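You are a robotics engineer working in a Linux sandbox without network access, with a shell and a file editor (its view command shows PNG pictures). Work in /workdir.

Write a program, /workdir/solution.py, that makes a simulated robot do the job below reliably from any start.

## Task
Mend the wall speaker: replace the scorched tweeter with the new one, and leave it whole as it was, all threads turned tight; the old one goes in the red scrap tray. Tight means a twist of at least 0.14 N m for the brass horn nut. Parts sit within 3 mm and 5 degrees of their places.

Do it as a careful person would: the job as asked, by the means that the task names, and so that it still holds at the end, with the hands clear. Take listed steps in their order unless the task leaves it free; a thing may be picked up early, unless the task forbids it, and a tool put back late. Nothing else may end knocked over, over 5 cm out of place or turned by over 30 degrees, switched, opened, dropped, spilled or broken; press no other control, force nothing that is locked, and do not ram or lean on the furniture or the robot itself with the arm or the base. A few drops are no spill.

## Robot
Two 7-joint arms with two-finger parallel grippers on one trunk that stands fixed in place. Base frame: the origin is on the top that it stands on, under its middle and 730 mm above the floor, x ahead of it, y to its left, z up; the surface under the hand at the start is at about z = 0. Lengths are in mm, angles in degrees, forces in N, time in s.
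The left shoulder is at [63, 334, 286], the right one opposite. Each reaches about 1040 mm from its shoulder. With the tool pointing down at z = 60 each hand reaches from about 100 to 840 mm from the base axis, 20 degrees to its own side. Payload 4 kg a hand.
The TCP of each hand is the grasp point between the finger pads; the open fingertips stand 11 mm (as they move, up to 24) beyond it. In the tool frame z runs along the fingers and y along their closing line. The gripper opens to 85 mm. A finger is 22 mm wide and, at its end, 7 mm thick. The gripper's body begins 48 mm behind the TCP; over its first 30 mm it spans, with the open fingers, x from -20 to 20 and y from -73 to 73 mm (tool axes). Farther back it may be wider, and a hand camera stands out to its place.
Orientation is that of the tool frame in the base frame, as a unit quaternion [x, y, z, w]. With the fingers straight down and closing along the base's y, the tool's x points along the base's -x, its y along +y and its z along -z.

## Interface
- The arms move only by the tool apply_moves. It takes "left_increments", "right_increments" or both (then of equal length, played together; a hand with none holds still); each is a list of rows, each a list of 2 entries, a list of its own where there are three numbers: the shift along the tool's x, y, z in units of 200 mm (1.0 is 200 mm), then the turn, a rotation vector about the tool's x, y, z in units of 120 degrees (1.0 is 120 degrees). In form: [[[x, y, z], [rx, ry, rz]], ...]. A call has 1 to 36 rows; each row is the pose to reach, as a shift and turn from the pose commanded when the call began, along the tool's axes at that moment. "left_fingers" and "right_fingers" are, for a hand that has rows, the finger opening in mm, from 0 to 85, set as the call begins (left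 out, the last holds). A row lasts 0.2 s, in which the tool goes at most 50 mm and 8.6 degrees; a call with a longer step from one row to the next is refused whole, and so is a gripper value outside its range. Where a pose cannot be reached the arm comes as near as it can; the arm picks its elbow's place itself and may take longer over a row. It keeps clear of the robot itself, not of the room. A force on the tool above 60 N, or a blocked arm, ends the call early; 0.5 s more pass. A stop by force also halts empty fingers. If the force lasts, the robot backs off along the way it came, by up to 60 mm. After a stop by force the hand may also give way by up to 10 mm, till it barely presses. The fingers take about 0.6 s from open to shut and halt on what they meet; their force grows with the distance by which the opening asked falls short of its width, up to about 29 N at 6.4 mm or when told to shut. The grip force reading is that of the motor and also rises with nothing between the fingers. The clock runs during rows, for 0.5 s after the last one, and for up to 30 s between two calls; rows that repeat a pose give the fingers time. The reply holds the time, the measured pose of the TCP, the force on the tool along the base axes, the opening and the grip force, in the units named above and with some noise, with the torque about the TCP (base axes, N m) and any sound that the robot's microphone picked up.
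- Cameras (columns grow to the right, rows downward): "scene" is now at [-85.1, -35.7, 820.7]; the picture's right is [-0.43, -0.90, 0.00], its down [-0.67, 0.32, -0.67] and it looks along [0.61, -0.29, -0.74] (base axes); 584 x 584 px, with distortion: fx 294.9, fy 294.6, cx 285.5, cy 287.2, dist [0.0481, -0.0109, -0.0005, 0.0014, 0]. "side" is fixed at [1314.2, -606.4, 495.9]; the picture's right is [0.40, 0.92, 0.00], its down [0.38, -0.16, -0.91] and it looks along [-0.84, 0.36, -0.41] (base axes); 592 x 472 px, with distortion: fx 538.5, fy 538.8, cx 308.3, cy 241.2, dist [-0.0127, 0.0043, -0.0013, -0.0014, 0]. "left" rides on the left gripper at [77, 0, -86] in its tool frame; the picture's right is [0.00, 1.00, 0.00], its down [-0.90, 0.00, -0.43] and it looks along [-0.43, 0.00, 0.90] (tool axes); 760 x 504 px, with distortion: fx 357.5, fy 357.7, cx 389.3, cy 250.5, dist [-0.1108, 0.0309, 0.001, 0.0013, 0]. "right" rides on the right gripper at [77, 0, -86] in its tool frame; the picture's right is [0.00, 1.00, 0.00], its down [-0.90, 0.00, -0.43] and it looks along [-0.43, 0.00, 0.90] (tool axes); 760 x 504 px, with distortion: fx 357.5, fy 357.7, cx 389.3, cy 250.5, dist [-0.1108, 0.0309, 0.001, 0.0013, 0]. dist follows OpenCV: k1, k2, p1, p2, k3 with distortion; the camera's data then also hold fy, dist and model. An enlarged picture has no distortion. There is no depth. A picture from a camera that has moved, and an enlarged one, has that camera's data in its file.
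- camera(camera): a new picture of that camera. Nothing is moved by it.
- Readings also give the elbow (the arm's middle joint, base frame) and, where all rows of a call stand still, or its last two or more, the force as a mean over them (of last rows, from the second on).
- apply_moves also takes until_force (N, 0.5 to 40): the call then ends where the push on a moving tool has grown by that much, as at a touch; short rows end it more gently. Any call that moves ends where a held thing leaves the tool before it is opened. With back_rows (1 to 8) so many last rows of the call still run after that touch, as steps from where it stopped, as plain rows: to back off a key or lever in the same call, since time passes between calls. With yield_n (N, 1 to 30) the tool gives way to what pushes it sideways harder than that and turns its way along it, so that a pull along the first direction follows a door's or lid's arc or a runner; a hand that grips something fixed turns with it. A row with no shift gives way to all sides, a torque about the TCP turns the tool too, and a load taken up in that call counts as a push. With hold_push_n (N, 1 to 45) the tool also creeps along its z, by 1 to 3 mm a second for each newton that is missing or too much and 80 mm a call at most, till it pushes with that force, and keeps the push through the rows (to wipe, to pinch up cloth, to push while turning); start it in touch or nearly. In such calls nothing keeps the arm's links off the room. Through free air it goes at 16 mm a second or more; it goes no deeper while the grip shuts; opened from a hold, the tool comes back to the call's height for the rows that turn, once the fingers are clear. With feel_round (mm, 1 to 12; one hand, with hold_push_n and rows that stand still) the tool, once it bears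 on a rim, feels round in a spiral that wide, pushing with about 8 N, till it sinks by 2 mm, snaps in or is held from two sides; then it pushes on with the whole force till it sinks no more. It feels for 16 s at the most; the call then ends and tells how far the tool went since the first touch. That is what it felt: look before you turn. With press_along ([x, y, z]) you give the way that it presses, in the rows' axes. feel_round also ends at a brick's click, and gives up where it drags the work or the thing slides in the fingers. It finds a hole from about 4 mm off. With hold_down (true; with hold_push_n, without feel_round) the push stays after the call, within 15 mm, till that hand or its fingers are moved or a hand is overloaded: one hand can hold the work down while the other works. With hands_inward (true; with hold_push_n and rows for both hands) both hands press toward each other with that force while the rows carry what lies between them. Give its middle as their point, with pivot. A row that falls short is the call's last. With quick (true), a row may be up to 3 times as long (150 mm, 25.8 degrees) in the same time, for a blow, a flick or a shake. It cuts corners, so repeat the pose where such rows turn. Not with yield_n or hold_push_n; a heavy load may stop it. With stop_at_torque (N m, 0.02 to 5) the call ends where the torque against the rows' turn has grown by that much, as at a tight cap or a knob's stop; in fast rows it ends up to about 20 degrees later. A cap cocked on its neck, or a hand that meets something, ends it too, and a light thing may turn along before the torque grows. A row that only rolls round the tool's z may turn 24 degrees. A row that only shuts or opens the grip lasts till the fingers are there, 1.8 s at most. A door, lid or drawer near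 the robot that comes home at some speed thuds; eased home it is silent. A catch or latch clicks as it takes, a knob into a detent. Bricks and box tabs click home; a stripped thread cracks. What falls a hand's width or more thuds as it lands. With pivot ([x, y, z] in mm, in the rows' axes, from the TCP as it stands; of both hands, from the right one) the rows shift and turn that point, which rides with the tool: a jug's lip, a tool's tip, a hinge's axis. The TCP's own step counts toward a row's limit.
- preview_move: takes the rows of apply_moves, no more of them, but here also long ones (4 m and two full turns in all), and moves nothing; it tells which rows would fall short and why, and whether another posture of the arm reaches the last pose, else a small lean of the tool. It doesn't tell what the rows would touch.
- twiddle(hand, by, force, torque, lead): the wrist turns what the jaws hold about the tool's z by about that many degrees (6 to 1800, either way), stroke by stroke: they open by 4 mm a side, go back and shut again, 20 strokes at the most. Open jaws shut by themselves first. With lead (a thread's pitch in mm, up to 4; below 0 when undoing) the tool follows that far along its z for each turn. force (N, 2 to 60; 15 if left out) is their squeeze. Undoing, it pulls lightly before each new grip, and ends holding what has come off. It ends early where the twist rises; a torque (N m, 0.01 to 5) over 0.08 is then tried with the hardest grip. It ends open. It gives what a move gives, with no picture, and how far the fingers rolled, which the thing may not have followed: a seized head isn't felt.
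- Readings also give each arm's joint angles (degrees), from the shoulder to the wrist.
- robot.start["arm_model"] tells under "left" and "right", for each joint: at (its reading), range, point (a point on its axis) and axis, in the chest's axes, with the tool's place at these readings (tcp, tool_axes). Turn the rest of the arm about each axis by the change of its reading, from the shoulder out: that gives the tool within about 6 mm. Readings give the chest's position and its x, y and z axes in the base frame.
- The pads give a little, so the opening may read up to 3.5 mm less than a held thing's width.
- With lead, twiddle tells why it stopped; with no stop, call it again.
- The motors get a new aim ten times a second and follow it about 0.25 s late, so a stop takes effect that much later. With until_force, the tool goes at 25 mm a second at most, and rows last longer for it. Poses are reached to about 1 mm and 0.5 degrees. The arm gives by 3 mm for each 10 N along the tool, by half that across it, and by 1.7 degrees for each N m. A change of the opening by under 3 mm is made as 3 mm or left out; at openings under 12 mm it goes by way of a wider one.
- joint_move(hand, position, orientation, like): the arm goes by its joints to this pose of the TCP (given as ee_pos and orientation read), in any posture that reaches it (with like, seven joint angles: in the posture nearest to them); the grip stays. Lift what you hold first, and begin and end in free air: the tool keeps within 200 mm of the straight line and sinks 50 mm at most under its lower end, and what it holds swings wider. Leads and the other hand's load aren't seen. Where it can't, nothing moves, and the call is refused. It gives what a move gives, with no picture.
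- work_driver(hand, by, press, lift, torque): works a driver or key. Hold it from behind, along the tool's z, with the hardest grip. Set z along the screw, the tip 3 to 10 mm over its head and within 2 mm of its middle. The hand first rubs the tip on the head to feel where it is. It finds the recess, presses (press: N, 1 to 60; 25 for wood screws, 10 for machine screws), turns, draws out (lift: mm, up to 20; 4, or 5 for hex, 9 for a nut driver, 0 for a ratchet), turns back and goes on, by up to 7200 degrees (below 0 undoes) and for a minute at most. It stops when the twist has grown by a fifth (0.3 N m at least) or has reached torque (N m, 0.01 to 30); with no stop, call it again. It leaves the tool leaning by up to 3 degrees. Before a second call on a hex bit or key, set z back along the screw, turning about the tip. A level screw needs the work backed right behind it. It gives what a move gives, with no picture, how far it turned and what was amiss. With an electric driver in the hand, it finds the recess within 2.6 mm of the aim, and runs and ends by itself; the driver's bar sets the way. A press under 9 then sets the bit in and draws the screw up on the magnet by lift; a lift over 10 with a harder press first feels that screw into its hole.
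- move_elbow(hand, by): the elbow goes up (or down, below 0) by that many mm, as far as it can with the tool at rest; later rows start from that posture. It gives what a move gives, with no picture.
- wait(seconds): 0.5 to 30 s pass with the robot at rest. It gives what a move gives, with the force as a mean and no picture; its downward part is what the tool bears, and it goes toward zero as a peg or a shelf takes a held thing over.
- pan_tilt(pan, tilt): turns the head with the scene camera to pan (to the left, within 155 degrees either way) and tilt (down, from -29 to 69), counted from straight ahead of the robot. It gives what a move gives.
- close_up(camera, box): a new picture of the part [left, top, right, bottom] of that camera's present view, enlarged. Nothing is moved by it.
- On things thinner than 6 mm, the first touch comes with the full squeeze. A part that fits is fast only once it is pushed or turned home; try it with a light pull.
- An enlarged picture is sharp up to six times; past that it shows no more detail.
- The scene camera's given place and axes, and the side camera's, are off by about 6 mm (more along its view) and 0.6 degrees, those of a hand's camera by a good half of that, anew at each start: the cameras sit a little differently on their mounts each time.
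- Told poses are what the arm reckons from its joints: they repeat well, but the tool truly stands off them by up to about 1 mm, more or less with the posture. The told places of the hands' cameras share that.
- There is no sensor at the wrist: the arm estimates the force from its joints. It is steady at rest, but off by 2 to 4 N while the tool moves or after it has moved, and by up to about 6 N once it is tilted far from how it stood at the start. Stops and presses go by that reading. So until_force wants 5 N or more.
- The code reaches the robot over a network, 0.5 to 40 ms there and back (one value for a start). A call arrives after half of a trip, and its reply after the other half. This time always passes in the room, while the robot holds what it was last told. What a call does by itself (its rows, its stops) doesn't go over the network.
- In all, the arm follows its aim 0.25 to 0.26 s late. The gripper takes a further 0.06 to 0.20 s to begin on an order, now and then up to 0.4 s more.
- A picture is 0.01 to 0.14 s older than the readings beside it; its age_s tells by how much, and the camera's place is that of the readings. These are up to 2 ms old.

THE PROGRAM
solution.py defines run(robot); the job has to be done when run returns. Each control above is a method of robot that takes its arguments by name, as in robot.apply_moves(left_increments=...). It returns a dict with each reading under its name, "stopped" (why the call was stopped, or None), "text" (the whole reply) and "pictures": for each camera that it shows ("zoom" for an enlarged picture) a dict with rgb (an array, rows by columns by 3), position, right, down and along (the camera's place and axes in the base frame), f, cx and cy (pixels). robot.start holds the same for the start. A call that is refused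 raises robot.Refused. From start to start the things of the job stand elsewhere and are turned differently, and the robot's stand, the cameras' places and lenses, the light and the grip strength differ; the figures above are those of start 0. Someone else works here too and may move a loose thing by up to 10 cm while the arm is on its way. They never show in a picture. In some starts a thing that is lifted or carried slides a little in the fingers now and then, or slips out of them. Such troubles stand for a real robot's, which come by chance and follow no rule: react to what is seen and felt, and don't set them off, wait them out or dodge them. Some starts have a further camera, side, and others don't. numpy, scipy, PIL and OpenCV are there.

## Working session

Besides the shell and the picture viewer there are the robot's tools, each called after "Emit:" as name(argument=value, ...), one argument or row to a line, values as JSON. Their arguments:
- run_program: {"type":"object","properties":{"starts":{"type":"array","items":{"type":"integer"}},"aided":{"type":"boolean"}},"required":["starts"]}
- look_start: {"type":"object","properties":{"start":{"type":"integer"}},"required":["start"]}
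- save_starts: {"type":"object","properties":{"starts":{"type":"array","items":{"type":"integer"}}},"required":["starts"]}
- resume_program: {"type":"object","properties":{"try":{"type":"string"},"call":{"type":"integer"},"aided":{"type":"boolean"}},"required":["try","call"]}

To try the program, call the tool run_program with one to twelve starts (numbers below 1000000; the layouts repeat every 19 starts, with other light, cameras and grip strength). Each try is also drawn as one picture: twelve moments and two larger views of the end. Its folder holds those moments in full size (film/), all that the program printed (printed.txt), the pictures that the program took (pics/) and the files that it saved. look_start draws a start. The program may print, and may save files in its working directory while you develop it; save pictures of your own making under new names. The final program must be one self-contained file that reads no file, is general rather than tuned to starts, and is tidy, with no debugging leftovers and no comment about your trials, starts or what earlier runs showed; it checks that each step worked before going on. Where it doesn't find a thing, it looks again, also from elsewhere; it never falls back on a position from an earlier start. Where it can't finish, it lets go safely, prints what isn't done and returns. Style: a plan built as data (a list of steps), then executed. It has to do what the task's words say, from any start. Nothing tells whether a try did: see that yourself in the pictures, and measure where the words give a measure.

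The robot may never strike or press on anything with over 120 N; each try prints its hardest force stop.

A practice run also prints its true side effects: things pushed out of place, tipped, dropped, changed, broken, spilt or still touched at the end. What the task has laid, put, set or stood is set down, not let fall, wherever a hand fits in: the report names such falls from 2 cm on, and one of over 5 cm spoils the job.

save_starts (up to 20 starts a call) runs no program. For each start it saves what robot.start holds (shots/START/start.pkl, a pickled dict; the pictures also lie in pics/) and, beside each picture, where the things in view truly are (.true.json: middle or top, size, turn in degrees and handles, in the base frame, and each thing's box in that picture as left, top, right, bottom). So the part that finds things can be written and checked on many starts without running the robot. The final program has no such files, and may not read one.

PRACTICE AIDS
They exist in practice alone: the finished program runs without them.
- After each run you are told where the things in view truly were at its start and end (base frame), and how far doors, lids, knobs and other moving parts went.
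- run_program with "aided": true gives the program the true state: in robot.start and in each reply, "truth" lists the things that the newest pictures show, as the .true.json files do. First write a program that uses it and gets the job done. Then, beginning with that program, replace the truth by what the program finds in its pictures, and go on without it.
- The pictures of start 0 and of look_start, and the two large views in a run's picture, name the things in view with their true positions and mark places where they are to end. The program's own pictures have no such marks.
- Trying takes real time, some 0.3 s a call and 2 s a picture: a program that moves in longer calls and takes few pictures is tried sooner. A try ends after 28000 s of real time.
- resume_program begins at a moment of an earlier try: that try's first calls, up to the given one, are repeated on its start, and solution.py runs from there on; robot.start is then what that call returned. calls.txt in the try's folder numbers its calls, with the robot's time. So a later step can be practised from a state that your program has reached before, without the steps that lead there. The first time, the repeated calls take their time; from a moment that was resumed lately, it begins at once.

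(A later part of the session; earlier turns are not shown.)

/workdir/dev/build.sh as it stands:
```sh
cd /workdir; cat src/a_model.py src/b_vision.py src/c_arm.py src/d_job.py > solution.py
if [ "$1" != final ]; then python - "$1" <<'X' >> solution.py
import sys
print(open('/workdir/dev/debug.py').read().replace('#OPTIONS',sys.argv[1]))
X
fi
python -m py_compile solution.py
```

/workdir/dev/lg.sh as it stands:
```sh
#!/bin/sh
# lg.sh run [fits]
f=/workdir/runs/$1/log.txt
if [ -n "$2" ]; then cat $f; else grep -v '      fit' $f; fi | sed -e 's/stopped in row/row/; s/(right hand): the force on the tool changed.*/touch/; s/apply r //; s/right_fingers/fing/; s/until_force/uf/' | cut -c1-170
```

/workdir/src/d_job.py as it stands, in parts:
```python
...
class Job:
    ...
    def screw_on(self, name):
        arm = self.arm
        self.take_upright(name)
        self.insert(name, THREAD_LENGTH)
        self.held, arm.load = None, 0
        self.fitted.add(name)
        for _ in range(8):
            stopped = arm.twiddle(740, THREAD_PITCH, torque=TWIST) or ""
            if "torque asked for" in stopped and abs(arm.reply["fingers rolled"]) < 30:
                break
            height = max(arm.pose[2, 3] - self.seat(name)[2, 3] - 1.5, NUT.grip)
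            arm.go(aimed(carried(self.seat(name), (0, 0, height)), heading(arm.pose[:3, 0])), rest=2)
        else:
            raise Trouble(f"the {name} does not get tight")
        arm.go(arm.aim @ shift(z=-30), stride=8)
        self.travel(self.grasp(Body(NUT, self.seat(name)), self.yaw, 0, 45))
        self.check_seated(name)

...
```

```bash
cd /workdir && sed -n '1,3p;255p' runs/025_start3/calls.txt; grep ' c255 ' runs/025_start3/log.txt; grep ' c254 ' runs/025_start3/log.txt | cut -c1-30; sh dev/build.sh "ATTEMPTS=2; STEPS=1; RESUME='/workdir/runs/025_start3/state_12_c255.pkl'
_cs=Job.check_seated
def _x(job,name):
    arm=job.arm
    def yaw(): return [t['yaw'] for t in job.arm.robot.close_up(camera='right',box=[300,150,480,270])['truth'] if 'nut' in t['name'] and t['centre'][2]>100]
    _cs(job,name); print('yaw',yaw()); arm.go(job.grasp(job.parts[name],job.yaw,0),stride=10,rest=2)
    for t in (.14,.2,.25,.3,.35):
        s=arm.twiddle(60,1,torque=t); print(t,s,arm.reply.get('fingers rolled'),yaw()); arm.go(job.grasp(job.parts[name],job.yaw,0),rest=2)
Job.check_seated=_x"
```

```text
1 3.0 s apply_moves
2 4.0 s apply_moves
3 17.9 s apply_moves
255 831.5 s camera
  c255 PIC 70 zoom 1.0
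  c254 t832 apply r [-0.8 -0.4
```

Emit:
resume_program(
  try="025_start3",
  call=255,
  aided=true,
)

```text
start 3: the program ran to its end; ended at 1116 s after 46 calls; force stops 0; side effects: none; picture: runs/026_start3/film.png
truly, at the start (base frame, mm): new tweeter middle [764.0, -603.0, 29.0], turned 23.0 degrees; tweeter spacer ring middle [614.0, -407.0, 88.0], turned 135.0 degrees; horn plate middle [614.0, -407.0, 90.0], turned 135.0 degrees; brass horn nut middle [648.0, -373.0, 110.0], turned 135.0 degrees; brass horn nut middle [581.0, -441.0, 110.0], turned 135.0 degrees; tweeter guard middle [614.0, -407.0, 98.0], turned 135.0 degrees; scorched tweeter middle [614.0, -407.0, 73.0], turned 135.0 degrees; horn scrap top [408.0, -271.0, 14.0], turned 135.0 degrees; speaker leaflet middle [465.0, -595.0, 173.0], turned 135.0 degrees; red scrap tray middle [408.0, -271.0, 25.0], turned 135.0 degrees; repair work board middle [581.0, -479.0, 20.0], turned 135.0 degrees; wall speaker middle [663.0, -455.0, 61.0], turned 135.0 degrees
truly, at the end (base frame, mm): new tweeter middle [615.0, -407.0, 73.0], turned 98.0 degrees; tweeter spacer ring middle [615.0, -406.0, 88.0], turned 135.0 degrees; horn plate middle [615.0, -406.0, 90.0], turned 135.0 degrees; brass horn nut middle [648.0, -372.0, 110.0], turned 81.0 degrees; brass horn nut middle [517.0, -336.0, 22.0], turned 136.0 degrees; tweeter guard middle [466.0, -119.0, 47.0], turned 135.0 degrees; scorched tweeter middle [410.0, -269.0, 33.0], turned 135.0 degrees; horn scrap top [408.0, -271.0, 14.0], turned 135.0 degrees; wall speaker middle [662.0, -454.0, 61.0], turned 135.0 degrees; repair work board middle [581.0, -479.0, 20.0], turned 135.0 degrees; speaker leaflet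 middle [465.0, -595.0, 173.0], turned 135.0 degrees; red scrap tray middle [408.0, -271.0, 25.0], turned 135.0 degrees; clip microphone box middle [444.0, 484.0, 16.0], turned 49.0 degrees
yaw [86.0]
0.14 the twist at the wrist rose to the torque asked for 1.0 [86.0]
0.2 the twist at the wrist rose to the torque asked for 23.0 [85.0]
0.25 the twist at the wrist rose to the torque asked for 1.0 [84.0]
0.3 the twist at the wrist rose to the torque asked for 22.0 [81.0]
0.35 the twist at the wrist rose to the torque asked for 2.0 [81.0]
The speaker is mended.
real s 244
```

```bash
cd /workdir; grep -A1 twidd runs/026_start3/log.txt | cut -c1-260 | sed "s/{'by.*}//" | grep -v '^--' | head -30
```

```text
  c273 t900 twidd r [0.3 -47.2 139.3 y69.4 t-0.7 -0.7] o30.8 F [-0.6, 0.7, -0.4] q3 36 q7 -132   fingers rolled: 740.0 strokes: 5
  c274 t901 apply r [0.5 -48.5 137.1 y69.4 t0.0 0.0] o31.2 F [-0.2, 1.7, 1.2] q3 36 q7 -132   
  c275 t958 twidd r [0.1 -47.4 136.6 y48.9 t-0.6 0.1] o30.8 F [1.4, 0.2, 0.0] q3 40 q7 -150   fingers rolled: 740.0 strokes: 5
  c276 t959 apply r [0.3 -47.6 134.6 y48.9 t0.0 -0.2] o30.8 F [0.3, 0.1, 0.8] q3 40 q7 -151   
  c277 t1024 twidd r [0.3 -47.8 132.2 y113.1 t-0.4 -0.0] o30.8 F [0.8, 0.4, -0.1] q3 25 q7 -93  STOP the twist at the wrist rose to the torque asked for fingers rolled: 705.0 strokes: 6
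  c278 t1025 apply r [0.4 -48.3 134.0 y113.1 t0.2 -0.0] o30.8 F [0.4, 0.9, 1.4] q3 25 q7 -94   
  c279 t1036 twidd r [0.4 -48.3 134.0 y109.5 t0.1 -0.1] o30.8 F [0.1, -0.1, 0.3] q3 26 q7 -97  STOP the twist at the wrist rose to the torque asked for fingers rolled: 2.0 strokes: 2
  c280 t1038 apply r [0.9 -48.7 164.6 y109.6 t0.1 -0.1] o31.2 F [1.5, 0.3, -0.5] q3 27 q7 -98   
  c286 t1061 twidd r [0.2 -47.7 134.3 y-90.4 t0.0 -0.1] o32.5 F [-0.5, 1.0, -0.5] q3 0 q7 48  STOP the twist at the wrist rose to the torque asked for fingers rolled: 1.0 strokes: 2
  c287 t1062 apply r [0.2 -47.7 134.2 y-89.8 t0.0 -0.1] o32.5 F [0.0, 1.4, -0.5] q3 0 q7 49   
  c288 t1075 twidd r [0.0 -48.0 134.0 y-117.6 t0.0 -0.1] o31.9 F [1.9, 0.3, 0.2] q3 5 q7 24  STOP the twist at the wrist rose to the torque asked for fingers rolled: 23.0 strokes: 2
  c289 t1077 apply r [0.0 -47.8 134.0 y-90.0 t0.0 0.0] o31.9 F [0.6, 1.1, -0.6] q3 -1 q7 48   
  c290 t1088 twidd r [0.2 -47.7 133.8 y-90.6 t-0.1 0.1] o32.5 F [1.0, 1.9, 0.7] q3 -1 q7 48  STOP the twist at the wrist rose to the torque asked for fingers rolled: 1.0 strokes: 2
  c291 t1089 apply r [0.3 -47.7 133.8 y-90.0 t-0.0 0.1] o32.5 F [1.0, 1.1, 0.5] q3 -1 q7 48   
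  c292 t1102 twidd r [-0.3 -48.0 133.7 y-122.3 t-0.2 -0.0] o31.9 F [0.6, 0.7, -0.3] q3 6 q7 20  STOP the twist at the wrist rose to the torque asked for fingers rolled: 22.0 strokes: 2
  c293 t1104 apply r [0.2 -48.0 134.4 y-89.8 t0.0 -0.1] o31.9 F [0.5, 1.0, 0.1] q3 -2 q7 48   
  c294 t1115 twidd r [0.1 -48.3 134.2 y-91.2 t-0.0 0.1] o31.9 F [0.2, 0.3, 0.8] q3 -1 q7 47  STOP the twist at the wrist rose to the torque asked for fingers rolled: 2.0 strokes: 2
  c295 t1116 apply r [0.2 -48.4 134.2 y-89.9 t0.1 0.1] o31.9 F [1.4, 0.0, 1.1] q3 -2 q7 48   
```

```bash
cd /workdir && sed -i 's/arm.twiddle(740, THREAD_PITCH/arm.twiddle(720, THREAD_PITCH/' src/d_job.py && sh dev/build.sh "ATTEMPTS=3"
```

```text
(no output)
```

Emit:
run_program(
  starts=[1,2,4,8,9,7,11,14,15,16,17,18],
)

```text
start 1: the program ran to its end; ended at 1392 s after 415 calls; force stops 0; side effects: none; picture: runs/027_start1/film.png
truly, at the start (base frame, mm): new tweeter middle [898.0, -623.0, 29.0], turned -169.0 degrees; tweeter spacer ring middle [615.0, -406.0, 88.0], turned 135.0 degrees; horn plate middle [615.0, -406.0, 90.0], turned 135.0 degrees; brass horn nut middle [649.0, -372.0, 110.0], turned 135.0 degrees; brass horn nut middle [581.0, -440.0, 110.0], turned 135.0 degrees; tweeter guard middle [615.0, -406.0, 98.0], turned 135.0 degrees; scorched tweeter middle [615.0, -406.0, 73.0], turned 135.0 degrees; horn scrap top [408.0, -271.0, 14.0], turned 135.0 degrees; speaker leaflet middle [466.0, -595.0, 173.0], turned 135.0 degrees; repair work board middle [581.0, -479.0, 20.0], turned 135.0 degrees; red scrap tray middle [408.0, -271.0, 25.0], turned 135.0 degrees; wall speaker middle [663.0, -454.0, 61.0], turned 135.0 degrees
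truly, at the end (base frame, mm): new tweeter middle [615.0, -407.0, 73.0], turned 160.0 degrees; tweeter spacer ring middle [615.0, -406.0, 88.0], turned 136.0 degrees; horn plate middle [615.0, -407.0, 90.0], turned 135.0 degrees; brass horn nut middle [648.0, -372.0, 110.0], turned 68.0 degrees; brass horn nut middle [580.0, -440.0, 110.0], turned 0.0 degrees; tweeter guard middle [467.0, -120.0, 47.0], turned 135.0 degrees; scorched tweeter middle [407.0, -273.0, 33.0], turned 135.0 degrees; horn scrap top [408.0, -271.0, 14.0], turned 135.0 degrees; wall speaker middle [662.0, -454.0, 61.0], turned 135.0 degrees; speaker leaflet middle [466.0, -595.0, 173.0], turned 135.0 degrees; red scrap tray middle [408.0, -271.0, 25.0], turned 135.0 degrees; repair work board middle [581.0, -479.0, 20.0], turned 135.0 degrees; clip microphone box middle [444.0, 484.0, 16.0], turned 49.0 degrees
fit part guard: the guard is not to be seen
fit part guard: the guard is not to be seen
fit part guard: the guard is not to be seen
Not done: fit part guard; withdraw
real s 1280

start 2: the program ran to its end; ended at 1312 s after 365 calls; force stops 0; side effects: none; picture: runs/027_start2/film.png
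truly, at the start (base frame, mm): new tweeter middle [910.0, -657.0, 29.0], turned 5.0 degrees; tweeter spacer ring middle [615.0, -406.0, 88.0], turned 135.0 degrees; horn plate middle [615.0, -406.0, 90.0], turned 135.0 degrees; brass horn nut middle [649.0, -372.0, 110.0], turned 135.0 degrees; brass horn nut middle [581.0, -440.0, 110.0], turned 135.0 degrees; tweeter guard middle [615.0, -406.0, 98.0], turned 135.0 degrees; scorched tweeter middle [615.0, -406.0, 73.0], turned 135.0 degrees; horn scrap top [408.0, -271.0, 14.0], turned 135.0 degrees; red scrap tray middle [408.0, -271.0, 25.0], turned 135.0 degrees; speaker leaflet middle [466.0, -595.0, 173.0], turned 135.0 degrees; repair work board middle [581.0, -479.0, 20.0], turned 135.0 degrees
truly, at the end (base frame, mm): new tweeter middle [614.0, -406.0, 73.0], turned -25.0 degrees; tweeter spacer ring middle [615.0, -406.0, 88.0], turned 135.0 degrees; horn plate middle [614.0, -406.0, 90.0], turned 135.0 degrees; brass horn nut middle [648.0, -372.0, 110.0], turned 15.0 degrees; brass horn nut middle [580.0, -440.0, 110.0], turned 6.0 degrees; tweeter guard middle [614.0, -406.0, 98.0], turned 135.0 degrees; scorched tweeter middle [409.0, -270.0, 33.0], turned 135.0 degrees; horn scrap top [408.0, -271.0, 14.0], turned 135.0 degrees; wall speaker middle [662.0, -454.0, 61.0], turned 135.0 degrees; speaker leaflet middle [463.0, -596.0, 173.0], turned 136.0 degrees; repair work board middle [581.0, -479.0, 20.0], turned 135.0 degrees; red scrap tray middle [408.0, -271.0, 25.0], turned 135.0 degrees; clip microphone box middle [444.0, 484.0, 16.0], turned 49.0 degrees
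The speaker is mended.
real s 1224

start 4: the program ran to its end; ended at 693 s after 170 calls; force stops 0; side effects: none; picture: runs/027_start4/film.png
truly, at the start (base frame, mm): new tweeter middle [879.0, -543.0, 29.0], turned 100.0 degrees; tweeter spacer ring middle [615.0, -406.0, 88.0], turned 135.0 degrees; horn plate middle [615.0, -406.0, 90.0], turned 135.0 degrees; brass horn nut middle [649.0, -372.0, 110.0], turned 135.0 degrees; brass horn nut middle [581.0, -440.0, 110.0], turned 135.0 degrees; tweeter guard middle [615.0, -406.0, 98.0], turned 135.0 degrees; scorched tweeter middle [615.0, -406.0, 73.0], turned 135.0 degrees; horn scrap top [408.0, -271.0, 14.0], turned 135.0 degrees; speaker leaflet middle [466.0, -595.0, 173.0], turned 135.0 degrees; repair work board middle [581.0, -479.0, 20.0], turned 135.0 degrees; red scrap tray middle [408.0, -271.0, 25.0], turned 135.0 degrees; wall speaker middle [663.0, -454.0, 61.0], turned 135.0 degrees
truly, at the end (base frame, mm): new tweeter middle [664.0, -252.0, 29.0], turned 70.0 degrees; tweeter spacer ring middle [614.0, -406.0, 88.0], turned 135.0 degrees; horn plate middle [540.0, -166.0, 30.0], turned 135.0 degrees; brass horn nut middle [697.0, -324.0, 22.0], turned 91.0 degrees; brass horn nut middle [509.0, -343.0, 22.0], turned 42.0 degrees; tweeter guard middle [467.0, -119.0, 47.0], turned 135.0 degrees; scorched tweeter middle [615.0, -406.0, 73.0], turned 135.0 degrees; horn scrap top [408.0, -271.0, 14.0], turned 135.0 degrees; speaker leaflet middle [466.0, -595.0, 173.0], turned 135.0 degrees; wall speaker middle [663.0, -454.0, 61.0], turned 135.0 degrees; red scrap tray middle [408.0, -271.0, 25.0], turned 135.0 degrees; repair work board middle [581.0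, -479.0, 20.0], turned 135.0 degrees; clip microphone box middle [444.0, 484.0, 16.0], turned 49.0 degrees
lay aside horn plate: the part has slipped from the fingers
lay aside horn plate: the hand cannot get at the horn plate
lay aside horn plate: the hand cannot get at the horn plate
Not done: lay aside horn plate; lay aside spacer ring; scrap old tweeter; fit part new tweeter; fit part spacer ring; fit part horn plate; screw on first nut; screw on second nut; fit part guard; withdraw
real s 673

start 8: the program ran to its end; ended at 1316 s after 368 calls; force stops 0; side effects: none; picture: runs/027_start8/film.png
truly, at the start (base frame, mm): new tweeter middle [780.0, -658.0, 29.0], turned 15.0 degrees; tweeter spacer ring middle [615.0, -406.0, 88.0], turned 135.0 degrees; horn plate middle [615.0, -406.0, 90.0], turned 135.0 degrees; brass horn nut middle [649.0, -372.0, 110.0], turned 135.0 degrees; brass horn nut middle [581.0, -440.0, 110.0], turned 135.0 degrees; tweeter guard middle [615.0, -406.0, 98.0], turned 135.0 degrees; scorched tweeter middle [615.0, -406.0, 73.0], turned 135.0 degrees; horn scrap top [408.0, -271.0, 14.0], turned 135.0 degrees; speaker leaflet middle [468.0, -590.0, 173.0], turned 137.0 degrees; repair work board middle [581.0, -479.0, 20.0], turned 135.0 degrees; red scrap tray middle [408.0, -271.0, 25.0], turned 135.0 degrees; wall speaker middle [663.0, -454.0, 61.0], turned 135.0 degrees
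truly, at the end (base frame, mm): new tweeter middle [615.0, -406.0, 73.0], turned -18.0 degrees; tweeter spacer ring middle [614.0, -407.0, 88.0], turned 135.0 degrees; horn plate middle [614.0, -406.0, 90.0], turned 135.0 degrees; brass horn nut middle [648.0, -372.0, 110.0], turned 13.0 degrees; brass horn nut middle [580.0, -440.0, 110.0], turned 20.0 degrees; tweeter guard middle [614.0, -406.0, 98.0], turned 135.0 degrees; scorched tweeter middle [409.0, -270.0, 33.0], turned 135.0 degrees; horn scrap top [408.0, -271.0, 14.0], turned 135.0 degrees; wall speaker middle [662.0, -454.0, 61.0], turned 135.0 degrees; speaker leaflet middle [468.0, -590.0, 173.0], turned 137.0 degrees; repair work board middle [581.0, -479.0, 20.0], turned 135.0 degrees; red scrap tray middle [408.0, -271.0, 25.0], turned 135.0 degrees; clip microphone box middle [444.0, 484.0, 16.0], turned 49.0 degrees
The speaker is mended.
real s 1231

start 9: the program ran to its end; ended at 1162 s after 372 calls; force stops 0; side effects: none; picture: runs/027_start9/film.png
truly, at the start (base frame, mm): new tweeter middle [834.0, -658.0, 29.0], turned -59.0 degrees; tweeter spacer ring middle [615.0, -406.0, 88.0], turned 135.0 degrees; horn plate middle [615.0, -406.0, 90.0], turned 135.0 degrees; brass horn nut middle [649.0, -372.0, 110.0], turned 135.0 degrees; brass horn nut middle [581.0, -440.0, 110.0], turned 135.0 degrees; tweeter guard middle [615.0, -406.0, 98.0], turned 135.0 degrees; scorched tweeter middle [615.0, -406.0, 73.0], turned 135.0 degrees; horn scrap top [408.0, -271.0, 14.0], turned 135.0 degrees; speaker leaflet middle [466.0, -595.0, 173.0], turned 135.0 degrees; repair work board middle [581.0, -479.0, 20.0], turned 135.0 degrees; red scrap tray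 middle [408.0, -271.0, 25.0], turned 135.0 degrees; wall speaker middle [663.0, -454.0, 61.0], turned 135.0 degrees
truly, at the end (base frame, mm): new tweeter middle [615.0, -406.0, 73.0], turned -90.0 degrees; tweeter spacer ring middle [614.0, -405.0, 88.0], turned 135.0 degrees; horn plate middle [615.0, -406.0, 90.0], turned 135.0 degrees; brass horn nut middle [648.0, -372.0, 110.0], turned 67.0 degrees; brass horn nut middle [511.0, -341.0, 19.0], turned 57.0 degrees; tweeter guard middle [468.0, -119.0, 47.0], turned 135.0 degrees; scorched tweeter middle [411.0, -268.0, 33.0], turned 135.0 degrees; horn scrap top [408.0, -271.0, 14.0], turned 135.0 degrees; red scrap tray middle [408.0, -271.0, 25.0], turned 135.0 degrees; wall speaker middle [663.0, -454.0, 61.0], turned 135.0 degrees; speaker leaflet middle [466.0, -595.0, 173.0], turned 135.0 degrees; repair work board middle [581.0, -479.0, 20.0], turned 135.0 degrees; clip microphone box middle [444.0, 484.0, 16.0], turned 49.0 degrees
screw on second nut: the part has slipped from the fingers
screw on second nut: the hand does not get round the second nut
screw on second nut: the hand does not get round the second nut
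Not done: screw on second nut; fit part guard; withdraw
real s 1072

start 7: the program ran to its end; ended at 1301 s after 366 calls; force stops 0; side effects: none; picture: runs/027_start7/film.png
truly, at the start (base frame, mm): new tweeter middle [926.0, -563.0, 29.0], turned 63.0 degrees; tweeter spacer ring middle [615.0, -406.0, 88.0], turned 135.0 degrees; horn plate middle [615.0, -406.0, 90.0], turned 135.0 degrees; brass horn nut middle [649.0, -372.0, 110.0], turned 135.0 degrees; brass horn nut middle [581.0, -440.0, 110.0], turned 135.0 degrees; tweeter guard middle [615.0, -406.0, 98.0], turned 135.0 degrees; scorched tweeter middle [615.0, -406.0, 73.0], turned 135.0 degrees; horn scrap top [408.0, -271.0, 14.0], turned 135.0 degrees; speaker leaflet middle [466.0, -595.0, 173.0], turned 135.0 degrees; repair work board middle [581.0, -479.0, 20.0], turned 135.0 degrees; wall speaker middle [663.0, -454.0, 61.0], turned 135.0 degrees; red scrap tray middle [408.0, -271.0, 25.0], turned 135.0 degrees
truly, at the end (base frame, mm): new tweeter middle [614.0, -406.0, 73.0], turned 18.0 degrees; tweeter spacer ring middle [614.0, -406.0, 88.0], turned 135.0 degrees; horn plate middle [614.0, -407.0, 90.0], turned 135.0 degrees; brass horn nut middle [648.0, -372.0, 110.0], turned 66.0 degrees; brass horn nut middle [580.0, -440.0, 110.0], turned -45.0 degrees; tweeter guard middle [614.0, -406.0, 98.0], turned 135.0 degrees; scorched tweeter middle [410.0, -270.0, 33.0], turned 135.0 degrees; horn scrap top [408.0, -271.0, 14.0], turned 135.0 degrees; wall speaker middle [662.0, -454.0, 61.0], turned 135.0 degrees; speaker leaflet middle [466.0, -595.0, 173.0], turned 135.0 degrees; repair work board middle [581.0, -479.0, 20.0], turned 135.0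 degrees; red scrap tray middle [408.0, -271.0, 25.0], turned 135.0 degrees; clip microphone box middle [444.0, 484.0, 16.0], turned 49.0 degrees
The speaker is mended.
real s 1204

start 11: the program ran to its end; ended at 2176 s after 448 calls; force stops 0; side effects: none; picture: runs/027_start11/film.png
truly, at the start (base frame, mm): new tweeter middle [784.0, -691.0, 29.0], turned 115.0 degrees; tweeter spacer ring middle [650.0, -442.0, 88.0], turned 135.0 degrees; horn plate middle [650.0, -442.0, 90.0], turned 135.0 degrees; brass horn nut middle [684.0, -408.0, 110.0], turned 135.0 degrees; brass horn nut middle [616.0, -476.0, 110.0], turned 135.0 degrees; tweeter guard middle [650.0, -442.0, 98.0], turned 135.0 degrees; scorched tweeter middle [650.0, -442.0, 73.0], turned 135.0 degrees; horn scrap top [443.0, -306.0, 14.0], turned 135.0 degrees; speaker leaflet middle [501.0, -630.0, 173.0], turned 135.0 degrees; repair work board middle [617.0, -515.0, 20.0], turned 135.0 degrees; red scrap tray middle [443.0, -306.0, 25.0], turned 135.0 degrees
truly, at the end (base frame, mm): new tweeter middle [650.0, -441.0, 73.0], turned 86.0 degrees; tweeter spacer ring middle [651.0, -441.0, 88.0], turned -30.0 degrees; horn plate middle [649.0, -443.0, 90.0], turned 135.0 degrees; brass horn nut middle [683.0, -407.0, 110.0], turned 2.0 degrees; brass horn nut middle [615.0, -476.0, 110.0], turned 25.0 degrees; tweeter guard middle [649.0, -441.0, 98.0], turned 136.0 degrees; scorched tweeter middle [446.0, -304.0, 33.0], turned 135.0 degrees; horn scrap top [444.0, -306.0, 14.0], turned 135.0 degrees; wall speaker middle [697.0, -489.0, 61.0], turned 135.0 degrees; speaker leaflet middle [501.0, -630.0, 173.0], turned 135.0 degrees; repair work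 board middle [617.0, -515.0, 20.0], turned 135.0 degrees; red scrap tray middle [444.0, -306.0, 25.0], turned 135.0 degrees; clip microphone box middle [479.0, 448.0, 16.0], turned 49.0 degrees; direct box middle [409.0, 505.0, 18.0], turned 42.0 degrees
screw on first nut: the first nut does not sit right
screw on first nut: the first nut does not sit right
The speaker is mended.
real s 1862

start 14: the program ran to its end; ended at 1232 s after 424 calls; force stops 0; side effects: none; picture: runs/027_start14/film.png
truly, at the start (base frame, mm): new tweeter middle [887.0, -575.0, 29.0], turned 136.0 degrees; tweeter spacer ring middle [615.0, -406.0, 88.0], turned 135.0 degrees; horn plate middle [615.0, -406.0, 90.0], turned 135.0 degrees; brass horn nut middle [649.0, -372.0, 110.0], turned 135.0 degrees; brass horn nut middle [581.0, -440.0, 110.0], turned 135.0 degrees; tweeter guard middle [615.0, -406.0, 98.0], turned 135.0 degrees; scorched tweeter middle [615.0, -406.0, 73.0], turned 135.0 degrees; horn scrap top [408.0, -271.0, 14.0], turned 135.0 degrees; speaker leaflet middle [464.0, -600.0, 173.0], turned 137.0 degrees; repair work board middle [581.0, -479.0, 20.0], turned 135.0 degrees; wall speaker middle [663.0, -454.0, 61.0], turned 135.0 degrees; red scrap tray middle [408.0, -271.0, 25.0], turned 135.0 degrees
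truly, at the end (base frame, mm): new tweeter middle [616.0, -406.0, 73.0], turned 90.0 degrees; tweeter spacer ring middle [615.0, -406.0, 88.0], turned 158.0 degrees; horn plate middle [615.0, -406.0, 90.0], turned 135.0 degrees; brass horn nut middle [648.0, -372.0, 110.0], turned 65.0 degrees; brass horn nut middle [447.0, -367.0, 22.0], turned 113.0 degrees; tweeter guard middle [468.0, -119.0, 47.0], turned 135.0 degrees; scorched tweeter middle [409.0, -269.0, 33.0], turned 136.0 degrees; horn scrap top [408.0, -271.0, 14.0], turned 135.0 degrees; red scrap tray middle [408.0, -271.0, 25.0], turned 135.0 degrees; speaker leaflet middle [464.0, -600.0, 173.0], turned 137.0 degrees; repair work board middle [581.0, -479.0, 20.0], turned 135.0 degrees; wall speaker middle [663.0, -454.0, 61.0], turned 135.0 degrees; clip microphone box middle [444.0, 484.0, 16.0], turned 49.0 degrees
fit part spacer ring: the part has slipped from the fingers
fit part spacer ring: the spacer ring is not seen clearly in the fingers
screw on second nut: the part has slipped from the fingers
screw on second nut: the hand does not get round the second nut
screw on second nut: the hand does not get round the second nut
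Not done: screw on second nut; fit part guard; withdraw
real s 1145

start 15: the program ran to its end; ended at 1311 s after 365 calls; force stops 0; side effects: none; picture: runs/027_start15/film.png
truly, at the start (base frame, mm): new tweeter middle [874.0, -676.0, 29.0], turned -164.0 degrees; tweeter spacer ring middle [615.0, -406.0, 88.0], turned 135.0 degrees; horn plate middle [615.0, -406.0, 90.0], turned 135.0 degrees; brass horn nut middle [649.0, -372.0, 110.0], turned 135.0 degrees; brass horn nut middle [581.0, -440.0, 110.0], turned 135.0 degrees; tweeter guard middle [615.0, -406.0, 98.0], turned 135.0 degrees; scorched tweeter middle [615.0, -406.0, 73.0], turned 135.0 degrees; horn scrap top [408.0, -271.0, 14.0], turned 135.0 degrees; speaker leaflet middle [466.0, -595.0, 173.0], turned 135.0 degrees; repair work board middle [581.0, -479.0, 20.0], turned 135.0 degrees; red scrap tray middle [408.0, -271.0, 25.0], turned 135.0 degrees; wall speaker middle [663.0, -454.0, 61.0], turned 135.0 degrees
truly, at the end (base frame, mm): new tweeter middle [614.0, -406.0, 73.0], turned 166.0 degrees; tweeter spacer ring middle [614.0, -406.0, 88.0], turned 45.0 degrees; horn plate middle [614.0, -407.0, 90.0], turned 136.0 degrees; brass horn nut middle [648.0, -372.0, 110.0], turned 67.0 degrees; brass horn nut middle [580.0, -440.0, 110.0], turned -34.0 degrees; tweeter guard middle [614.0, -406.0, 98.0], turned 135.0 degrees; scorched tweeter middle [409.0, -270.0, 33.0], turned 135.0 degrees; horn scrap top [408.0, -271.0, 14.0], turned 135.0 degrees; wall speaker middle [662.0, -454.0, 61.0], turned 135.0 degrees; speaker leaflet middle [466.0, -595.0, 173.0], turned 135.0 degrees; repair work board middle [581.0, -479.0, 20.0], turned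 135.0 degrees; red scrap tray middle [408.0, -271.0, 25.0], turned 135.0 degrees; clip microphone box middle [444.0, 484.0, 16.0], turned 49.0 degrees
The speaker is mended.
real s 1211

start 16: the program ran to its end; ended at 1314 s after 374 calls; force stops 0; side effects: none; picture: runs/027_start16/film.png
truly, at the start (base frame, mm): new tweeter middle [786.0, -685.0, 29.0], turned 72.0 degrees; tweeter spacer ring middle [614.0, -407.0, 88.0], turned 135.0 degrees; horn plate middle [614.0, -407.0, 90.0], turned 135.0 degrees; brass horn nut middle [648.0, -373.0, 110.0], turned 135.0 degrees; brass horn nut middle [581.0, -441.0, 110.0], turned 135.0 degrees; tweeter guard middle [614.0, -407.0, 98.0], turned 135.0 degrees; scorched tweeter middle [614.0, -407.0, 73.0], turned 135.0 degrees; horn scrap top [408.0, -271.0, 14.0], turned 135.0 degrees; speaker leaflet middle [465.0, -595.0, 173.0], turned 135.0 degrees; repair work board middle [581.0, -479.0, 20.0], turned 135.0 degrees; wall speaker middle [663.0, -455.0, 61.0], turned 135.0 degrees; red scrap tray middle [408.0, -271.0, 25.0], turned 135.0 degrees
truly, at the end (base frame, mm): new tweeter middle [615.0, -407.0, 73.0], turned 27.0 degrees; tweeter spacer ring middle [614.0, -406.0, 88.0], turned 135.0 degrees; horn plate middle [614.0, -407.0, 90.0], turned 135.0 degrees; brass horn nut middle [647.0, -373.0, 110.0], turned 13.0 degrees; brass horn nut middle [580.0, -441.0, 110.0], turned 23.0 degrees; tweeter guard middle [613.0, -407.0, 98.0], turned 135.0 degrees; scorched tweeter middle [409.0, -270.0, 33.0], turned 135.0 degrees; horn scrap top [408.0, -271.0, 14.0], turned 135.0 degrees; wall speaker middle [662.0, -455.0, 61.0], turned 135.0 degrees; speaker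 leaflet middle [465.0, -595.0, 173.0], turned 135.0 degrees; repair work board middle [581.0, -479.0, 20.0], turned 135.0 degrees; red scrap tray middle [408.0, -271.0, 25.0], turned 135.0 degrees; clip microphone box middle [444.0, 484.0, 16.0], turned 49.0 degrees
The speaker is mended.
real s 1228

start 17: the program ran to its end; ended at 1335 s after 369 calls; force stops 0; side effects: none; picture: runs/027_start17/film.png
truly, at the start (base frame, mm): new tweeter middle [912.0, -542.0, 29.0], turned 126.0 degrees; tweeter spacer ring middle [650.0, -442.0, 88.0], turned 135.0 degrees; horn plate middle [650.0, -442.0, 90.0], turned 135.0 degrees; brass horn nut middle [684.0, -408.0, 110.0], turned 135.0 degrees; brass horn nut middle [616.0, -476.0, 110.0], turned 135.0 degrees; tweeter guard middle [650.0, -442.0, 98.0], turned 135.0 degrees; scorched tweeter middle [650.0, -442.0, 73.0], turned 135.0 degrees; horn scrap top [443.0, -306.0, 14.0], turned 135.0 degrees; speaker leaflet middle [501.0, -630.0, 173.0], turned 135.0 degrees; repair work board middle [617.0, -515.0, 20.0], turned 135.0 degrees
truly, at the end (base frame, mm): new tweeter middle [650.0, -442.0, 73.0], turned 81.0 degrees; tweeter spacer ring middle [650.0, -442.0, 88.0], turned 135.0 degrees; horn plate middle [650.0, -441.0, 90.0], turned 135.0 degrees; brass horn nut middle [683.0, -408.0, 110.0], turned 70.0 degrees; brass horn nut middle [616.0, -476.0, 110.0], turned 21.0 degrees; tweeter guard middle [650.0, -442.0, 98.0], turned 135.0 degrees; scorched tweeter middle [444.0, -305.0, 33.0], turned 135.0 degrees; horn scrap top [444.0, -306.0, 14.0], turned 135.0 degrees; wall speaker middle [698.0, -490.0, 61.0], turned 135.0 degrees; speaker leaflet middle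 [501.0, -630.0, 173.0], turned 135.0 degrees; repair work board middle [617.0, -515.0, 20.0], turned 135.0 degrees; red scrap tray middle [444.0, -306.0, 25.0], turned 135.0 degrees; clip microphone box middle [479.0, 448.0, 16.0], turned 49.0 degrees; direct box middle [409.0, 505.0, 18.0], turned 42.0 degrees
The speaker is mended.
real s 1198

start 18: the program ran to its end; ended at 1386 s after 397 calls; force stops 0; side effects: none; picture: runs/027_start18/film.png
truly, at the start (base frame, mm): new tweeter middle [822.0, -671.0, 29.0], turned 153.0 degrees; tweeter spacer ring middle [614.0, -407.0, 88.0], turned 135.0 degrees; horn plate middle [614.0, -407.0, 90.0], turned 135.0 degrees; brass horn nut middle [648.0, -373.0, 110.0], turned 135.0 degrees; brass horn nut middle [581.0, -441.0, 110.0], turned 135.0 degrees; tweeter guard middle [614.0, -407.0, 98.0], turned 135.0 degrees; scorched tweeter middle [614.0, -407.0, 73.0], turned 135.0 degrees; horn scrap top [408.0, -271.0, 14.0], turned 135.0 degrees; speaker leaflet middle [465.0, -595.0, 173.0], turned 135.0 degrees; repair work board middle [581.0, -479.0, 20.0], turned 135.0 degrees; wall speaker middle [663.0, -455.0, 61.0], turned 135.0 degrees; red scrap tray middle [408.0, -271.0, 25.0], turned 135.0 degrees
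truly, at the end (base frame, mm): new tweeter middle [614.0, -406.0, 73.0], turned 122.0 degrees; tweeter spacer ring middle [614.0, -406.0, 88.0], turned -145.0 degrees; horn plate middle [613.0, -406.0, 90.0], turned 135.0 degrees; brass horn nut middle [647.0, -372.0, 110.0], turned 68.0 degrees; brass horn nut middle [580.0, -441.0, 110.0], turned -29.0 degrees; tweeter guard middle [613.0, -407.0, 98.0], turned 135.0 degrees; scorched tweeter middle [409.0, -269.0, 33.0], turned 135.0 degrees; horn scrap top [408.0, -271.0, 14.0], turned 135.0 degrees; wall speaker middle [662.0, -454.0, 61.0], turned 135.0 degrees; speaker leaflet middle [466.0, -595.0, 173.0], turned 135.0 degrees; repair work board middle [581.0, -479.0, 20.0], turned 135.0 degrees; red scrap tray middle [408.0, -271.0, 25.0], turned 135.0 degrees; clip microphone box middle [444.0, 484.0, 16.0], turned 49.0 degrees
fit part horn plate: the part has slipped from the fingers
fit part horn plate: the horn plate is not seen clearly in the fingers
The speaker is mended.
real s 1251
```

```bash
cd /workdir && cp solution.py dev/v027.py; for s in 4 9 14 18; do echo "##### $s"; sh dev/lg.sh 027_start$s | grep -B7 -A0 'slipped' | grep -v '^!\|^>\|PIC\|^--' | cut -c1-150 | sed 's/q3 [-0-9]* q7 [-0-9]*//'; done; echo; sh dev/lg.sh 027_start1 f | sed -n '/=== step 14/,$p' | head -24 | cut -c1-130; grep -A4 'check_seated first' runs/027_start11/log.txt | grep 'fit first' | cut -c1-130;  grep -h -A4 'check_seated' runs/027_start*/log.txt | grep '111111' | awk '{n=$2$3; gsub(/p[0-9]+$/,"",n); print n, $(NF-3), $(NF-2)}' | sort | awk '{a[$1]=a[$1]" "$2} END{for(k in a) print k,a[k]}'
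```

```text
##### 4
  c151 t652 [0.3 0.0 156.7 y-90.3 t0.1 -0.5] o54.0 F [-1.6, -2.1, 1.5]    
      [203.2 -113.4 10.0 y-0.0 t0.0 0.0]
  c152 t661 [-0.1 0.1 169.6 y-90.3 t0.1 -0.5] o54.0 F [-0.9, -1.2, 0.6]    
  c153 t664 [203.3 -114.7 170.1 y-90.8 t0.2 -0.4] o54.0 F [0.1, -0.8, 1.6]    
  c154 t667 [203.0 -115.5 73.3 y-90.8 t0.1 -0.2] o0.0 F [0.4, -0.6, 2.2]   STOP row 8 (right hand): the held thing left the tool; the comm
##### 9
     grip [ 0.01  0.   35.44] lean 0.1 seen [-0.88 -0.03 35.43]
  c324 t1080 [118.1 23.4 57.8 y-45.0 t0.2 -0.0] o21.2 F [-0.1, 0.4, -1.0]  {'uf': 25}  
  c325 t1082 [118.8 23.2 150.0 y-45.0 t0.2 -0.0] o21.2 F [-0.3, 0.9, -0.7]    
  c326 t1084 [3.9 47.1 167.3 y-88.4 t0.2 -0.3] o0.0 F [-0.4, 0.4, -1.5]   STOP row 7 (right hand): the held thing left the tool; the comman
##### 14
  c249 t793 [-74.8 -122.8 31.5 y-89.8 t5.0 0.1] o52.0 F [2.3, -0.1, 0.3]  {'fing': 0.0}  
     grip [-1.39  0.1  21.49] lean 5.1 seen [-0.67  0.08 20.87]
  c251 t794 [-74.9 -122.6 42.0 y-89.8 t5.2 0.2] o52.0 F [2.4, -1.2, -5.0]  {'uf': 25}  
  c252 t796 [-73.5 -122.9 159.3 y-89.7 t5.2 0.3] o23.9 F [1.5, 2.4, -3.2]   STOP row 7 (right hand): the held thing left the tool; the com
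  c356 t1115 [118.7 49.4 45.9 y-45.1 t-0.2 0.1] o21.6 F [-1.2, -0.2, -0.3]  {'fing': 0.0}  
     grip [-0.55  0.04 36.  ] lean 0.4 seen [-0.61  0.03 35.25]
  c358 t1116 [118.5 50.1 58.6 y-45.1 t-0.3 0.2] o21.6 F [1.0, -0.4, -2.7]  {'uf': 25}  
  c359 t1118 [118.5 50.1 131.9 y-44.9 t-0.2 0.1] o0.0 F [1.0, 1.3, -2.7]   STOP row 5 (right hand): the held thing left the tool; the comm
##### 18
  c271 t839 [198.4 -120.5 49.1 y-89.7 t0.2 -0.1] o53.9 F [-1.1, 1.6, 0.7]  {'fing': 0.0}  
     grip [ 0.39  0.16 39.23] lean 0.2 seen [ 0.42  0.14 38.81]
  c273 t841 [198.3 -120.3 60.7 y-89.7 t0.2 -0.1] o53.9 F [0.2, 1.0, -1.3]  {'uf': 25}  
  c274 t844 [198.3 -120.4 160.4 y-89.7 t0.2 -0.1] o33.6 F [-0.2, 0.3, -2.8]   STOP row 6 (right hand): the held thing left the tool; the c

=== step 14 call 371
> fit_part guard
> approach guard
> best_grasp guard
      (44.91032278440312, 0, 78)
  c372 t1314 [307.3 -97.5 184.5 y-90.0 t0.1 -0.1] o78.3 F [-1.4, -0.4, 1.2] q3 -5 q7 15 {'fing': 78.0}  
  c373 PIC 93 zoom 1.0
      fit guard p93 [306.8 -98.1 10.0 y-0.0 t0.0 0.0] d [-0.01 -0.32  0.  ] [ 0.    0.   -0.05] sup 0.94 209 free 110001
  c374 t1316 [307.1 -98.1 116.5 y-90.0 t0.0 -0.1] o78.3 F [-0.7, -0.7, 1.0] q3 -5 q7 14   
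  c375 PIC 94 zoom 1.0
      fit guard p94 [307.0 -97.9 10.0 y0.0 t0.0 0.0] d [0.19 0.26 0.  ] [0.   0.   0.07] sup 0.71 146 free 110001
  c376 t1317 [307.1 -98.1 114.6 y-90.0 t0.0 -0.1] o78.3 F [0.1, -0.5, 1.3] q3 -5 q7 14   
  c377 t1320 [307.3 -97.4 85.2 y-90.0 t0.0 -0.1] o78.3 F [0.3, -0.1, 1.5] q3 -4 q7 14 {'uf': 6}  
  c378 PIC 95 zoom 1.0
      fit guard p95 [306.7 -97.9 10.0 y-0.0 t0.0 0.0] d [-0.29  0.01  0.  ] [ 0.    0.   -0.04] sup 0.43 87 free 110001
      fit guard p95 [306.7 -97.9 10.0 y-0.0 t0.0 0.0] d [-1.02  5.33  0.  ] [0.   0.   2.89] sup 0.44 88 free 110001
      fit guard p95 [259.6 -147.0 10.0 y-90.0 t0.0 0.0] d [-4.42  0.37  0.  ] [ 0.    0.   -3.13] sup 0.31 51 free 110001
  c379 t1322 [306.6 -97.9 125.3 y-90.0 t0.0 -0.1] o78.3 F [-1.3, -0.2, 0.0] q3 -5 q7 14   
> approach guard
> search guard
  c380 t1326 [-40.1 0.2 339.5 y-90.0 t0.0 -0.1] o85.3 F [-1.1, -0.1, 0.7] q3 0 q7 55 {'fing': 85.0}  
  c381 PIC 96 zoom 1.0
      fit guard p96 [-28.7 347.2 10.0 y-36.4 t0.0 0.0] d [11.05 -6.53  0.  ] [0.  0.  8.5] sup 0.30 64 free 110001
      fit guard p96 [88.9 337.7 10.0 y-132.0 t0.0 0.0] d [-13.78   5.03   0.  ] [0.   0.   2.88] sup 0.23 40 free 110001
      fit first nut p77 [-0.1 -48.6 101.0 y0.0 t-0.7 2.2] d [-0.07 -0.58  2.97] [2.23 0.71 0.  ] sup 0.95 70 free 111111
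      fit first nut p85 [-0.1 -48.7 100.9 y0.0 t-0.9 1.8] d [-0.1  -0.69  2.94] [1.81 0.94 0.  ] sup 0.93 69 free 111111
      fit first nut p93 [0.1 -48.6 100.9 y0.0 t-0.3 2.1] d [ 0.06 -0.59  2.89] [2.12 0.28 0.  ] sup 0.96 71 free 111111
hornplate  0.99 1.00 1.00 1.00 1.00 1.00 1.00 1.00 1.00 1.00 1.00
guard  0.97 0.97 0.98 0.98 0.98 0.98 0.98 0.99
spacerring  0.76 0.89 0.92 0.93 0.95 0.96 0.96 0.97 0.97 0.98 0.99
newtweeter  0.70 0.72 0.72 0.73 0.74 0.74 0.74 0.75 0.76 0.76 0.79
firstnut  0.92 0.92 0.92 0.93 0.93 0.93 0.93 0.93 0.93 0.93 0.93 0.94 0.94 0.94 0.94 0.94 0.94 0.95 0.96 0.96 0.97 0.97
```

```bash
cd /workdir && for s in 1 2 4 8 9 7 11 14 15 16 17 18; do echo -n "$s: "; awk '/^> (lay_aside|scrap|fit_part|screw_on)/{st=$2" "$3$4} /^> check_grip/{c=1} /^> note_grip/{c=0} /^     grip/{if(c&&f) printf "[%s %s -> %s] ", st, g, $0; g=$2$3" "$4" "$5; f=0} /fit .*111101/{f=1}' runs/027_start$s/log.txt | sed 's/seen [^]]*]//g; s/  */ /g'; echo; done; grep -c 'uf\|until' runs/027_start1/log.txt; for s in 1 2 8 7 11 15 16 17 18; do awk '/^> insert/{n=$3$4;k=0} /^> check_grip/{k++} /^> (release|check_seated)/{if(n&&k>1) printf "%s:%d ",n,k; n=""}' runs/027_start$s/log.txt; echo -n "| "; done; echo; sh dev/lg.sh 027_start2 | sed -n '1,/=== step 3/p' | grep -v PIC | cut -c1-120 | head -40
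```

```text
1: 
2: 
4: 
8: [lay_aside newtweeter [-5.610.07 35.53] lean -> grip [-7.78 0.1 41.97] lean 15.9 ] [lay_aside hornplate [0.59 0.01 38.29] -> grip [ 0.15 0.05 44.53] lean 0.3 ] 
9: [fit_part hornplate [-0.080.01 37.86] lean -> grip [ 0.22 0.08 45.32] lean 0.6 ] 
7: 
11: 
14: 
15: 
16: 
17: 
18: 
60
| | | | | | | | | 
=== step 0 call 0
> clear_the_way
  c1 t3 [273.6 -369.1 318.6 y179.5 t0.0 0.0] o85.2 F [1.2, -0.9, -0.1] q3 48 q7 134 {'yield_n': 3}  
  c2 t4 [274.1 -369.2 410.2 y179.1 t0.2 0.3] o85.2 F [0.7, -0.9, -0.1] q3 43 q7 137   
  c3 t15 apply l [430.2 230.9 366.0 y-179.9 t-0.1 -0.0] o85.2 F [-0.1, 0.4, -0.4] q3 -4 q7 164 {'uf': 15}  
=== step 1 call 3
> survey
  c4 t22 joint r [650.7 -363.4 388.2 y-3.2 t4.9 0.1] o85.2 F [0.7, -0.4, 0.1] q3 2 q7 0   
  c5 t24 [650.6 -363.3 388.6 y-3.2 t4.9 0.1] o85.2 F [0.5, -0.4, 0.0] q3 2 q7 0 {'fing': 85.0}  
  c7 t29 [-19.5 -0.2 289.7 y-90.0 t0.1 -0.2] o85.2 F [1.9, -1.2, 0.4] q3 -7 q7 52   
  c9 t32 [20.5 0.2 209.6 y-25.0 t0.2 0.1] o85.2 F [0.6, 0.2, -0.1] q3 -24 q7 106   
  c11 t33 [20.5 0.2 209.7 y-25.0 t0.2 0.1] o85.2 F [0.5, 0.4, 0.1] q3 -24 q7 106   
  c12 t41 joint r [-50.2 -0.0 209.7 y-179.8 t-0.0 -0.1] o85.2 F [-0.3, -0.2, 0.0] q3 1 q7 -32   
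  c13 t42 [-50.2 -0.0 209.9 y-179.8 t-0.0 -0.1] o85.2 F [0.0, -0.2, 0.2] q3 1 q7 -32   
  c15 t48 joint r [-0.5 0.3 210.1 y90.0 t0.0 -0.1] o85.2 F [1.0, -2.0, 0.0] q3 1 q7 -126   
  c16 t49 [-0.5 0.3 210.0 y90.0 t0.0 -0.1] o85.2 F [1.2, -1.9, 0.0] q3 1 q7 -126   
  c18 t50 [-0.3 0.2 210.0 y90.0 t0.0 -0.1] o85.2 F [1.1, -1.9, 0.0] q3 1 q7 -126   
  c19 t60 joint r [-20.4 -0.2 209.8 y-90.2 t-0.1 0.1] o85.2 F [1.1, -1.3, -0.4] q3 -1 q7 53   
  c20 t61 [-20.4 -0.2 210.0 y-90.2 t-0.1 0.2] o85.2 F [1.0, -1.4, -0.4] q3 -1 q7 53   
     mount [-2.45 -0.86  5.72] balance [1.   0.99 1.01] speaker [ 614.04 -405.42   10.  ] bias [-0.9   0.56 -0.07]
=== step 2 call 21
> bring_near new tweeter
> best_grasp new tweeter
      (344.9438843881098, 40, 76)
> lay_aside new tweeter
> approach new tweeter
> best_grasp new tweeter
      (344.9438843881098, 40, 76)
  c22 t66 [-23.7 1.4 209.9 y-89.9 t-0.1 0.2] o85.2 F [0.9, -1.3, -0.5] q3 -1 q7 53   
  c23 t69 joint r [-325.0 4.0 209.8 y-149.9 t39.7 -0.1] o85.2 F [2.5, 0.0, -0.1] q3 -5 q7 11   
  c24 t70 [-324.2 4.0 116.5 y-149.8 t40.2 -0.0] o76.0 F [2.1, 0.6, -0.8] q3 -6 q7 13 {'fing': 76.0}  
  c26 t72 [-362.2 -17.3 64.0 y-149.8 t40.2 -0.0] o76.0 F [2.4, 0.0, -1.0] q3 -5 q7 12   
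  c28 t73 [-363.0 -17.9 62.8 y-149.8 t40.2 -0.0] o76.0 F [2.1, 0.2, 0.0] q3 -5 q7 12   
  c29 t76 [-380.1 -28.3 39.4 y-149.8 t40.2 -0.0] o76.0 F [1.4, -0.1, -0.3] q3 -4 q7 12 {'uf': 6}  
> close_on new tweeter
  c31 t78 [-380.2 -27.7 40.1 y-149.8 t40.2 -0.0] o51.6 F [1.7, 1.1, 0.7] q3 -4 q7 12 {'fing': 0.0}  
> note_grip
     grip [-14.49   0.05  27.25] lean 40.2 seen [-14.45   0.09  26.89]
  c33 t80 [-380.2 -27.5 51.2 y-149.8 t40.1 -0.0] o51.6 F [2.7, 0.6, -1.2] q3 -4 q7 12 {'uf': 25}  
> free_spot new tweeter
```

```bash
cd /workdir && python dev/ov.py 027_start1 94,95,96,98; cp pics/ov.png pics/a.png; for s in 9 14; do grep -A8 'left the tool' runs/027_start$s/log.txt | grep PIC | awk '{print $3}' | tr '\n' ' '; echo; done; sh dev/lg.sh 027_start14 f | tac | sed '/left the tool/q' | tac | grep -v '^>' | head -24 | cut -c1-130
```

```text
82 
61 94 
  c359 t1118 [118.5 50.1 131.9 y-44.9 t-0.2 0.1] o0.0 F [1.0, 1.3, -2.7] q3 -14 q7 84  STOP row 5 (right hand): the held thing lef
!  insert Trouble('the part has slipped from the fingers')
!  screw_on Trouble('the part has slipped from the fingers')
  c360 t1120 [118.2 50.4 191.7 y-44.9 t-0.2 -0.0] o0.0 F [0.5, 0.5, -2.8] q3 -15 q7 86   
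  c361 PIC 94 zoom 1.0
=== step 13 call 361
  c362 t1122 [-40.4 0.3 339.7 y-89.8 t0.1 -0.3] o85.1 F [-1.0, 0.8, -0.2] q3 -3 q7 54 {'fing': 85.0}  
  c363 PIC 95 zoom 1.0
      fit first nut p95 [140.6 85.7 10.0 y-135.1 t0.0 0.0] d [-2.48  0.82  0.  ] [0. 0. 0.] sup 0.51 37 free 110001
  c364 t1127 [-200.1 33.2 299.5 y-155.1 t14.9 -0.2] o85.1 F [1.0, 1.4, -2.0] q3 7 q7 2 {'fing': 85.0}  
  c365 PIC 96 zoom 1.0
      fit first nut p96 [133.6 87.9 10.0 y-135.1 t0.0 0.0] d [-4.25  3.29  0.  ] [0. 0. 0.] sup 0.71 44 free 110001
      (45.07150526427213, 0, 45.5)
  c366 t1131 [133.7 88.1 146.2 y-90.1 t0.3 -0.0] o45.3 F [0.9, -0.8, -1.1] q3 -9 q7 46 {'fing': 45.5}  
  c367 PIC 97 zoom 1.0
      fit first nut p97 [132.7 88.5 10.0 y-135.1 t0.0 0.0] d [ 0.25 -1.02  0.  ] [0. 0. 0.] sup 0.16 12 free 110001
      fit first nut p97 [145.5 87.2 10.0 y-135.1 t0.0 0.0] d [-0.  -0.3  0. ] [0. 0. 0.] sup 0.70 55 free 110001
  c368 t1133 [145.7 87.5 78.3 y-90.1 t0.3 -0.0] o45.3 F [-2.0, 0.8, -1.4] q3 -8 q7 43   
  c369 PIC 98 zoom 1.0
      fit first nut p98 [146.4 86.1 10.0 y-135.1 t0.0 0.0] d [0.06 1.4  0.  ] [0. 0. 0.] sup 0.40 26 free 110001
      fit first nut p98 [146.5 86.2 10.0 y-135.1 t0.0 0.0] d [-2.4  -2.52  0.  ] [0. 0. 0.] sup 0.40 26 free 110001
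  c370 t1135 [145.7 87.4 119.9 y-90.3 t0.3 -0.0] o45.3 F [0.4, 2.0, -0.5] q3 -9 q7 44   
  c371 t1138 [-40.3 0.8 339.6 y-90.1 t0.3 -0.0] o85.1 F [-1.4, -0.6, -0.2] q3 -7 q7 52 {'fing': 85.0}  
  c372 PIC 99 zoom 1.0
```

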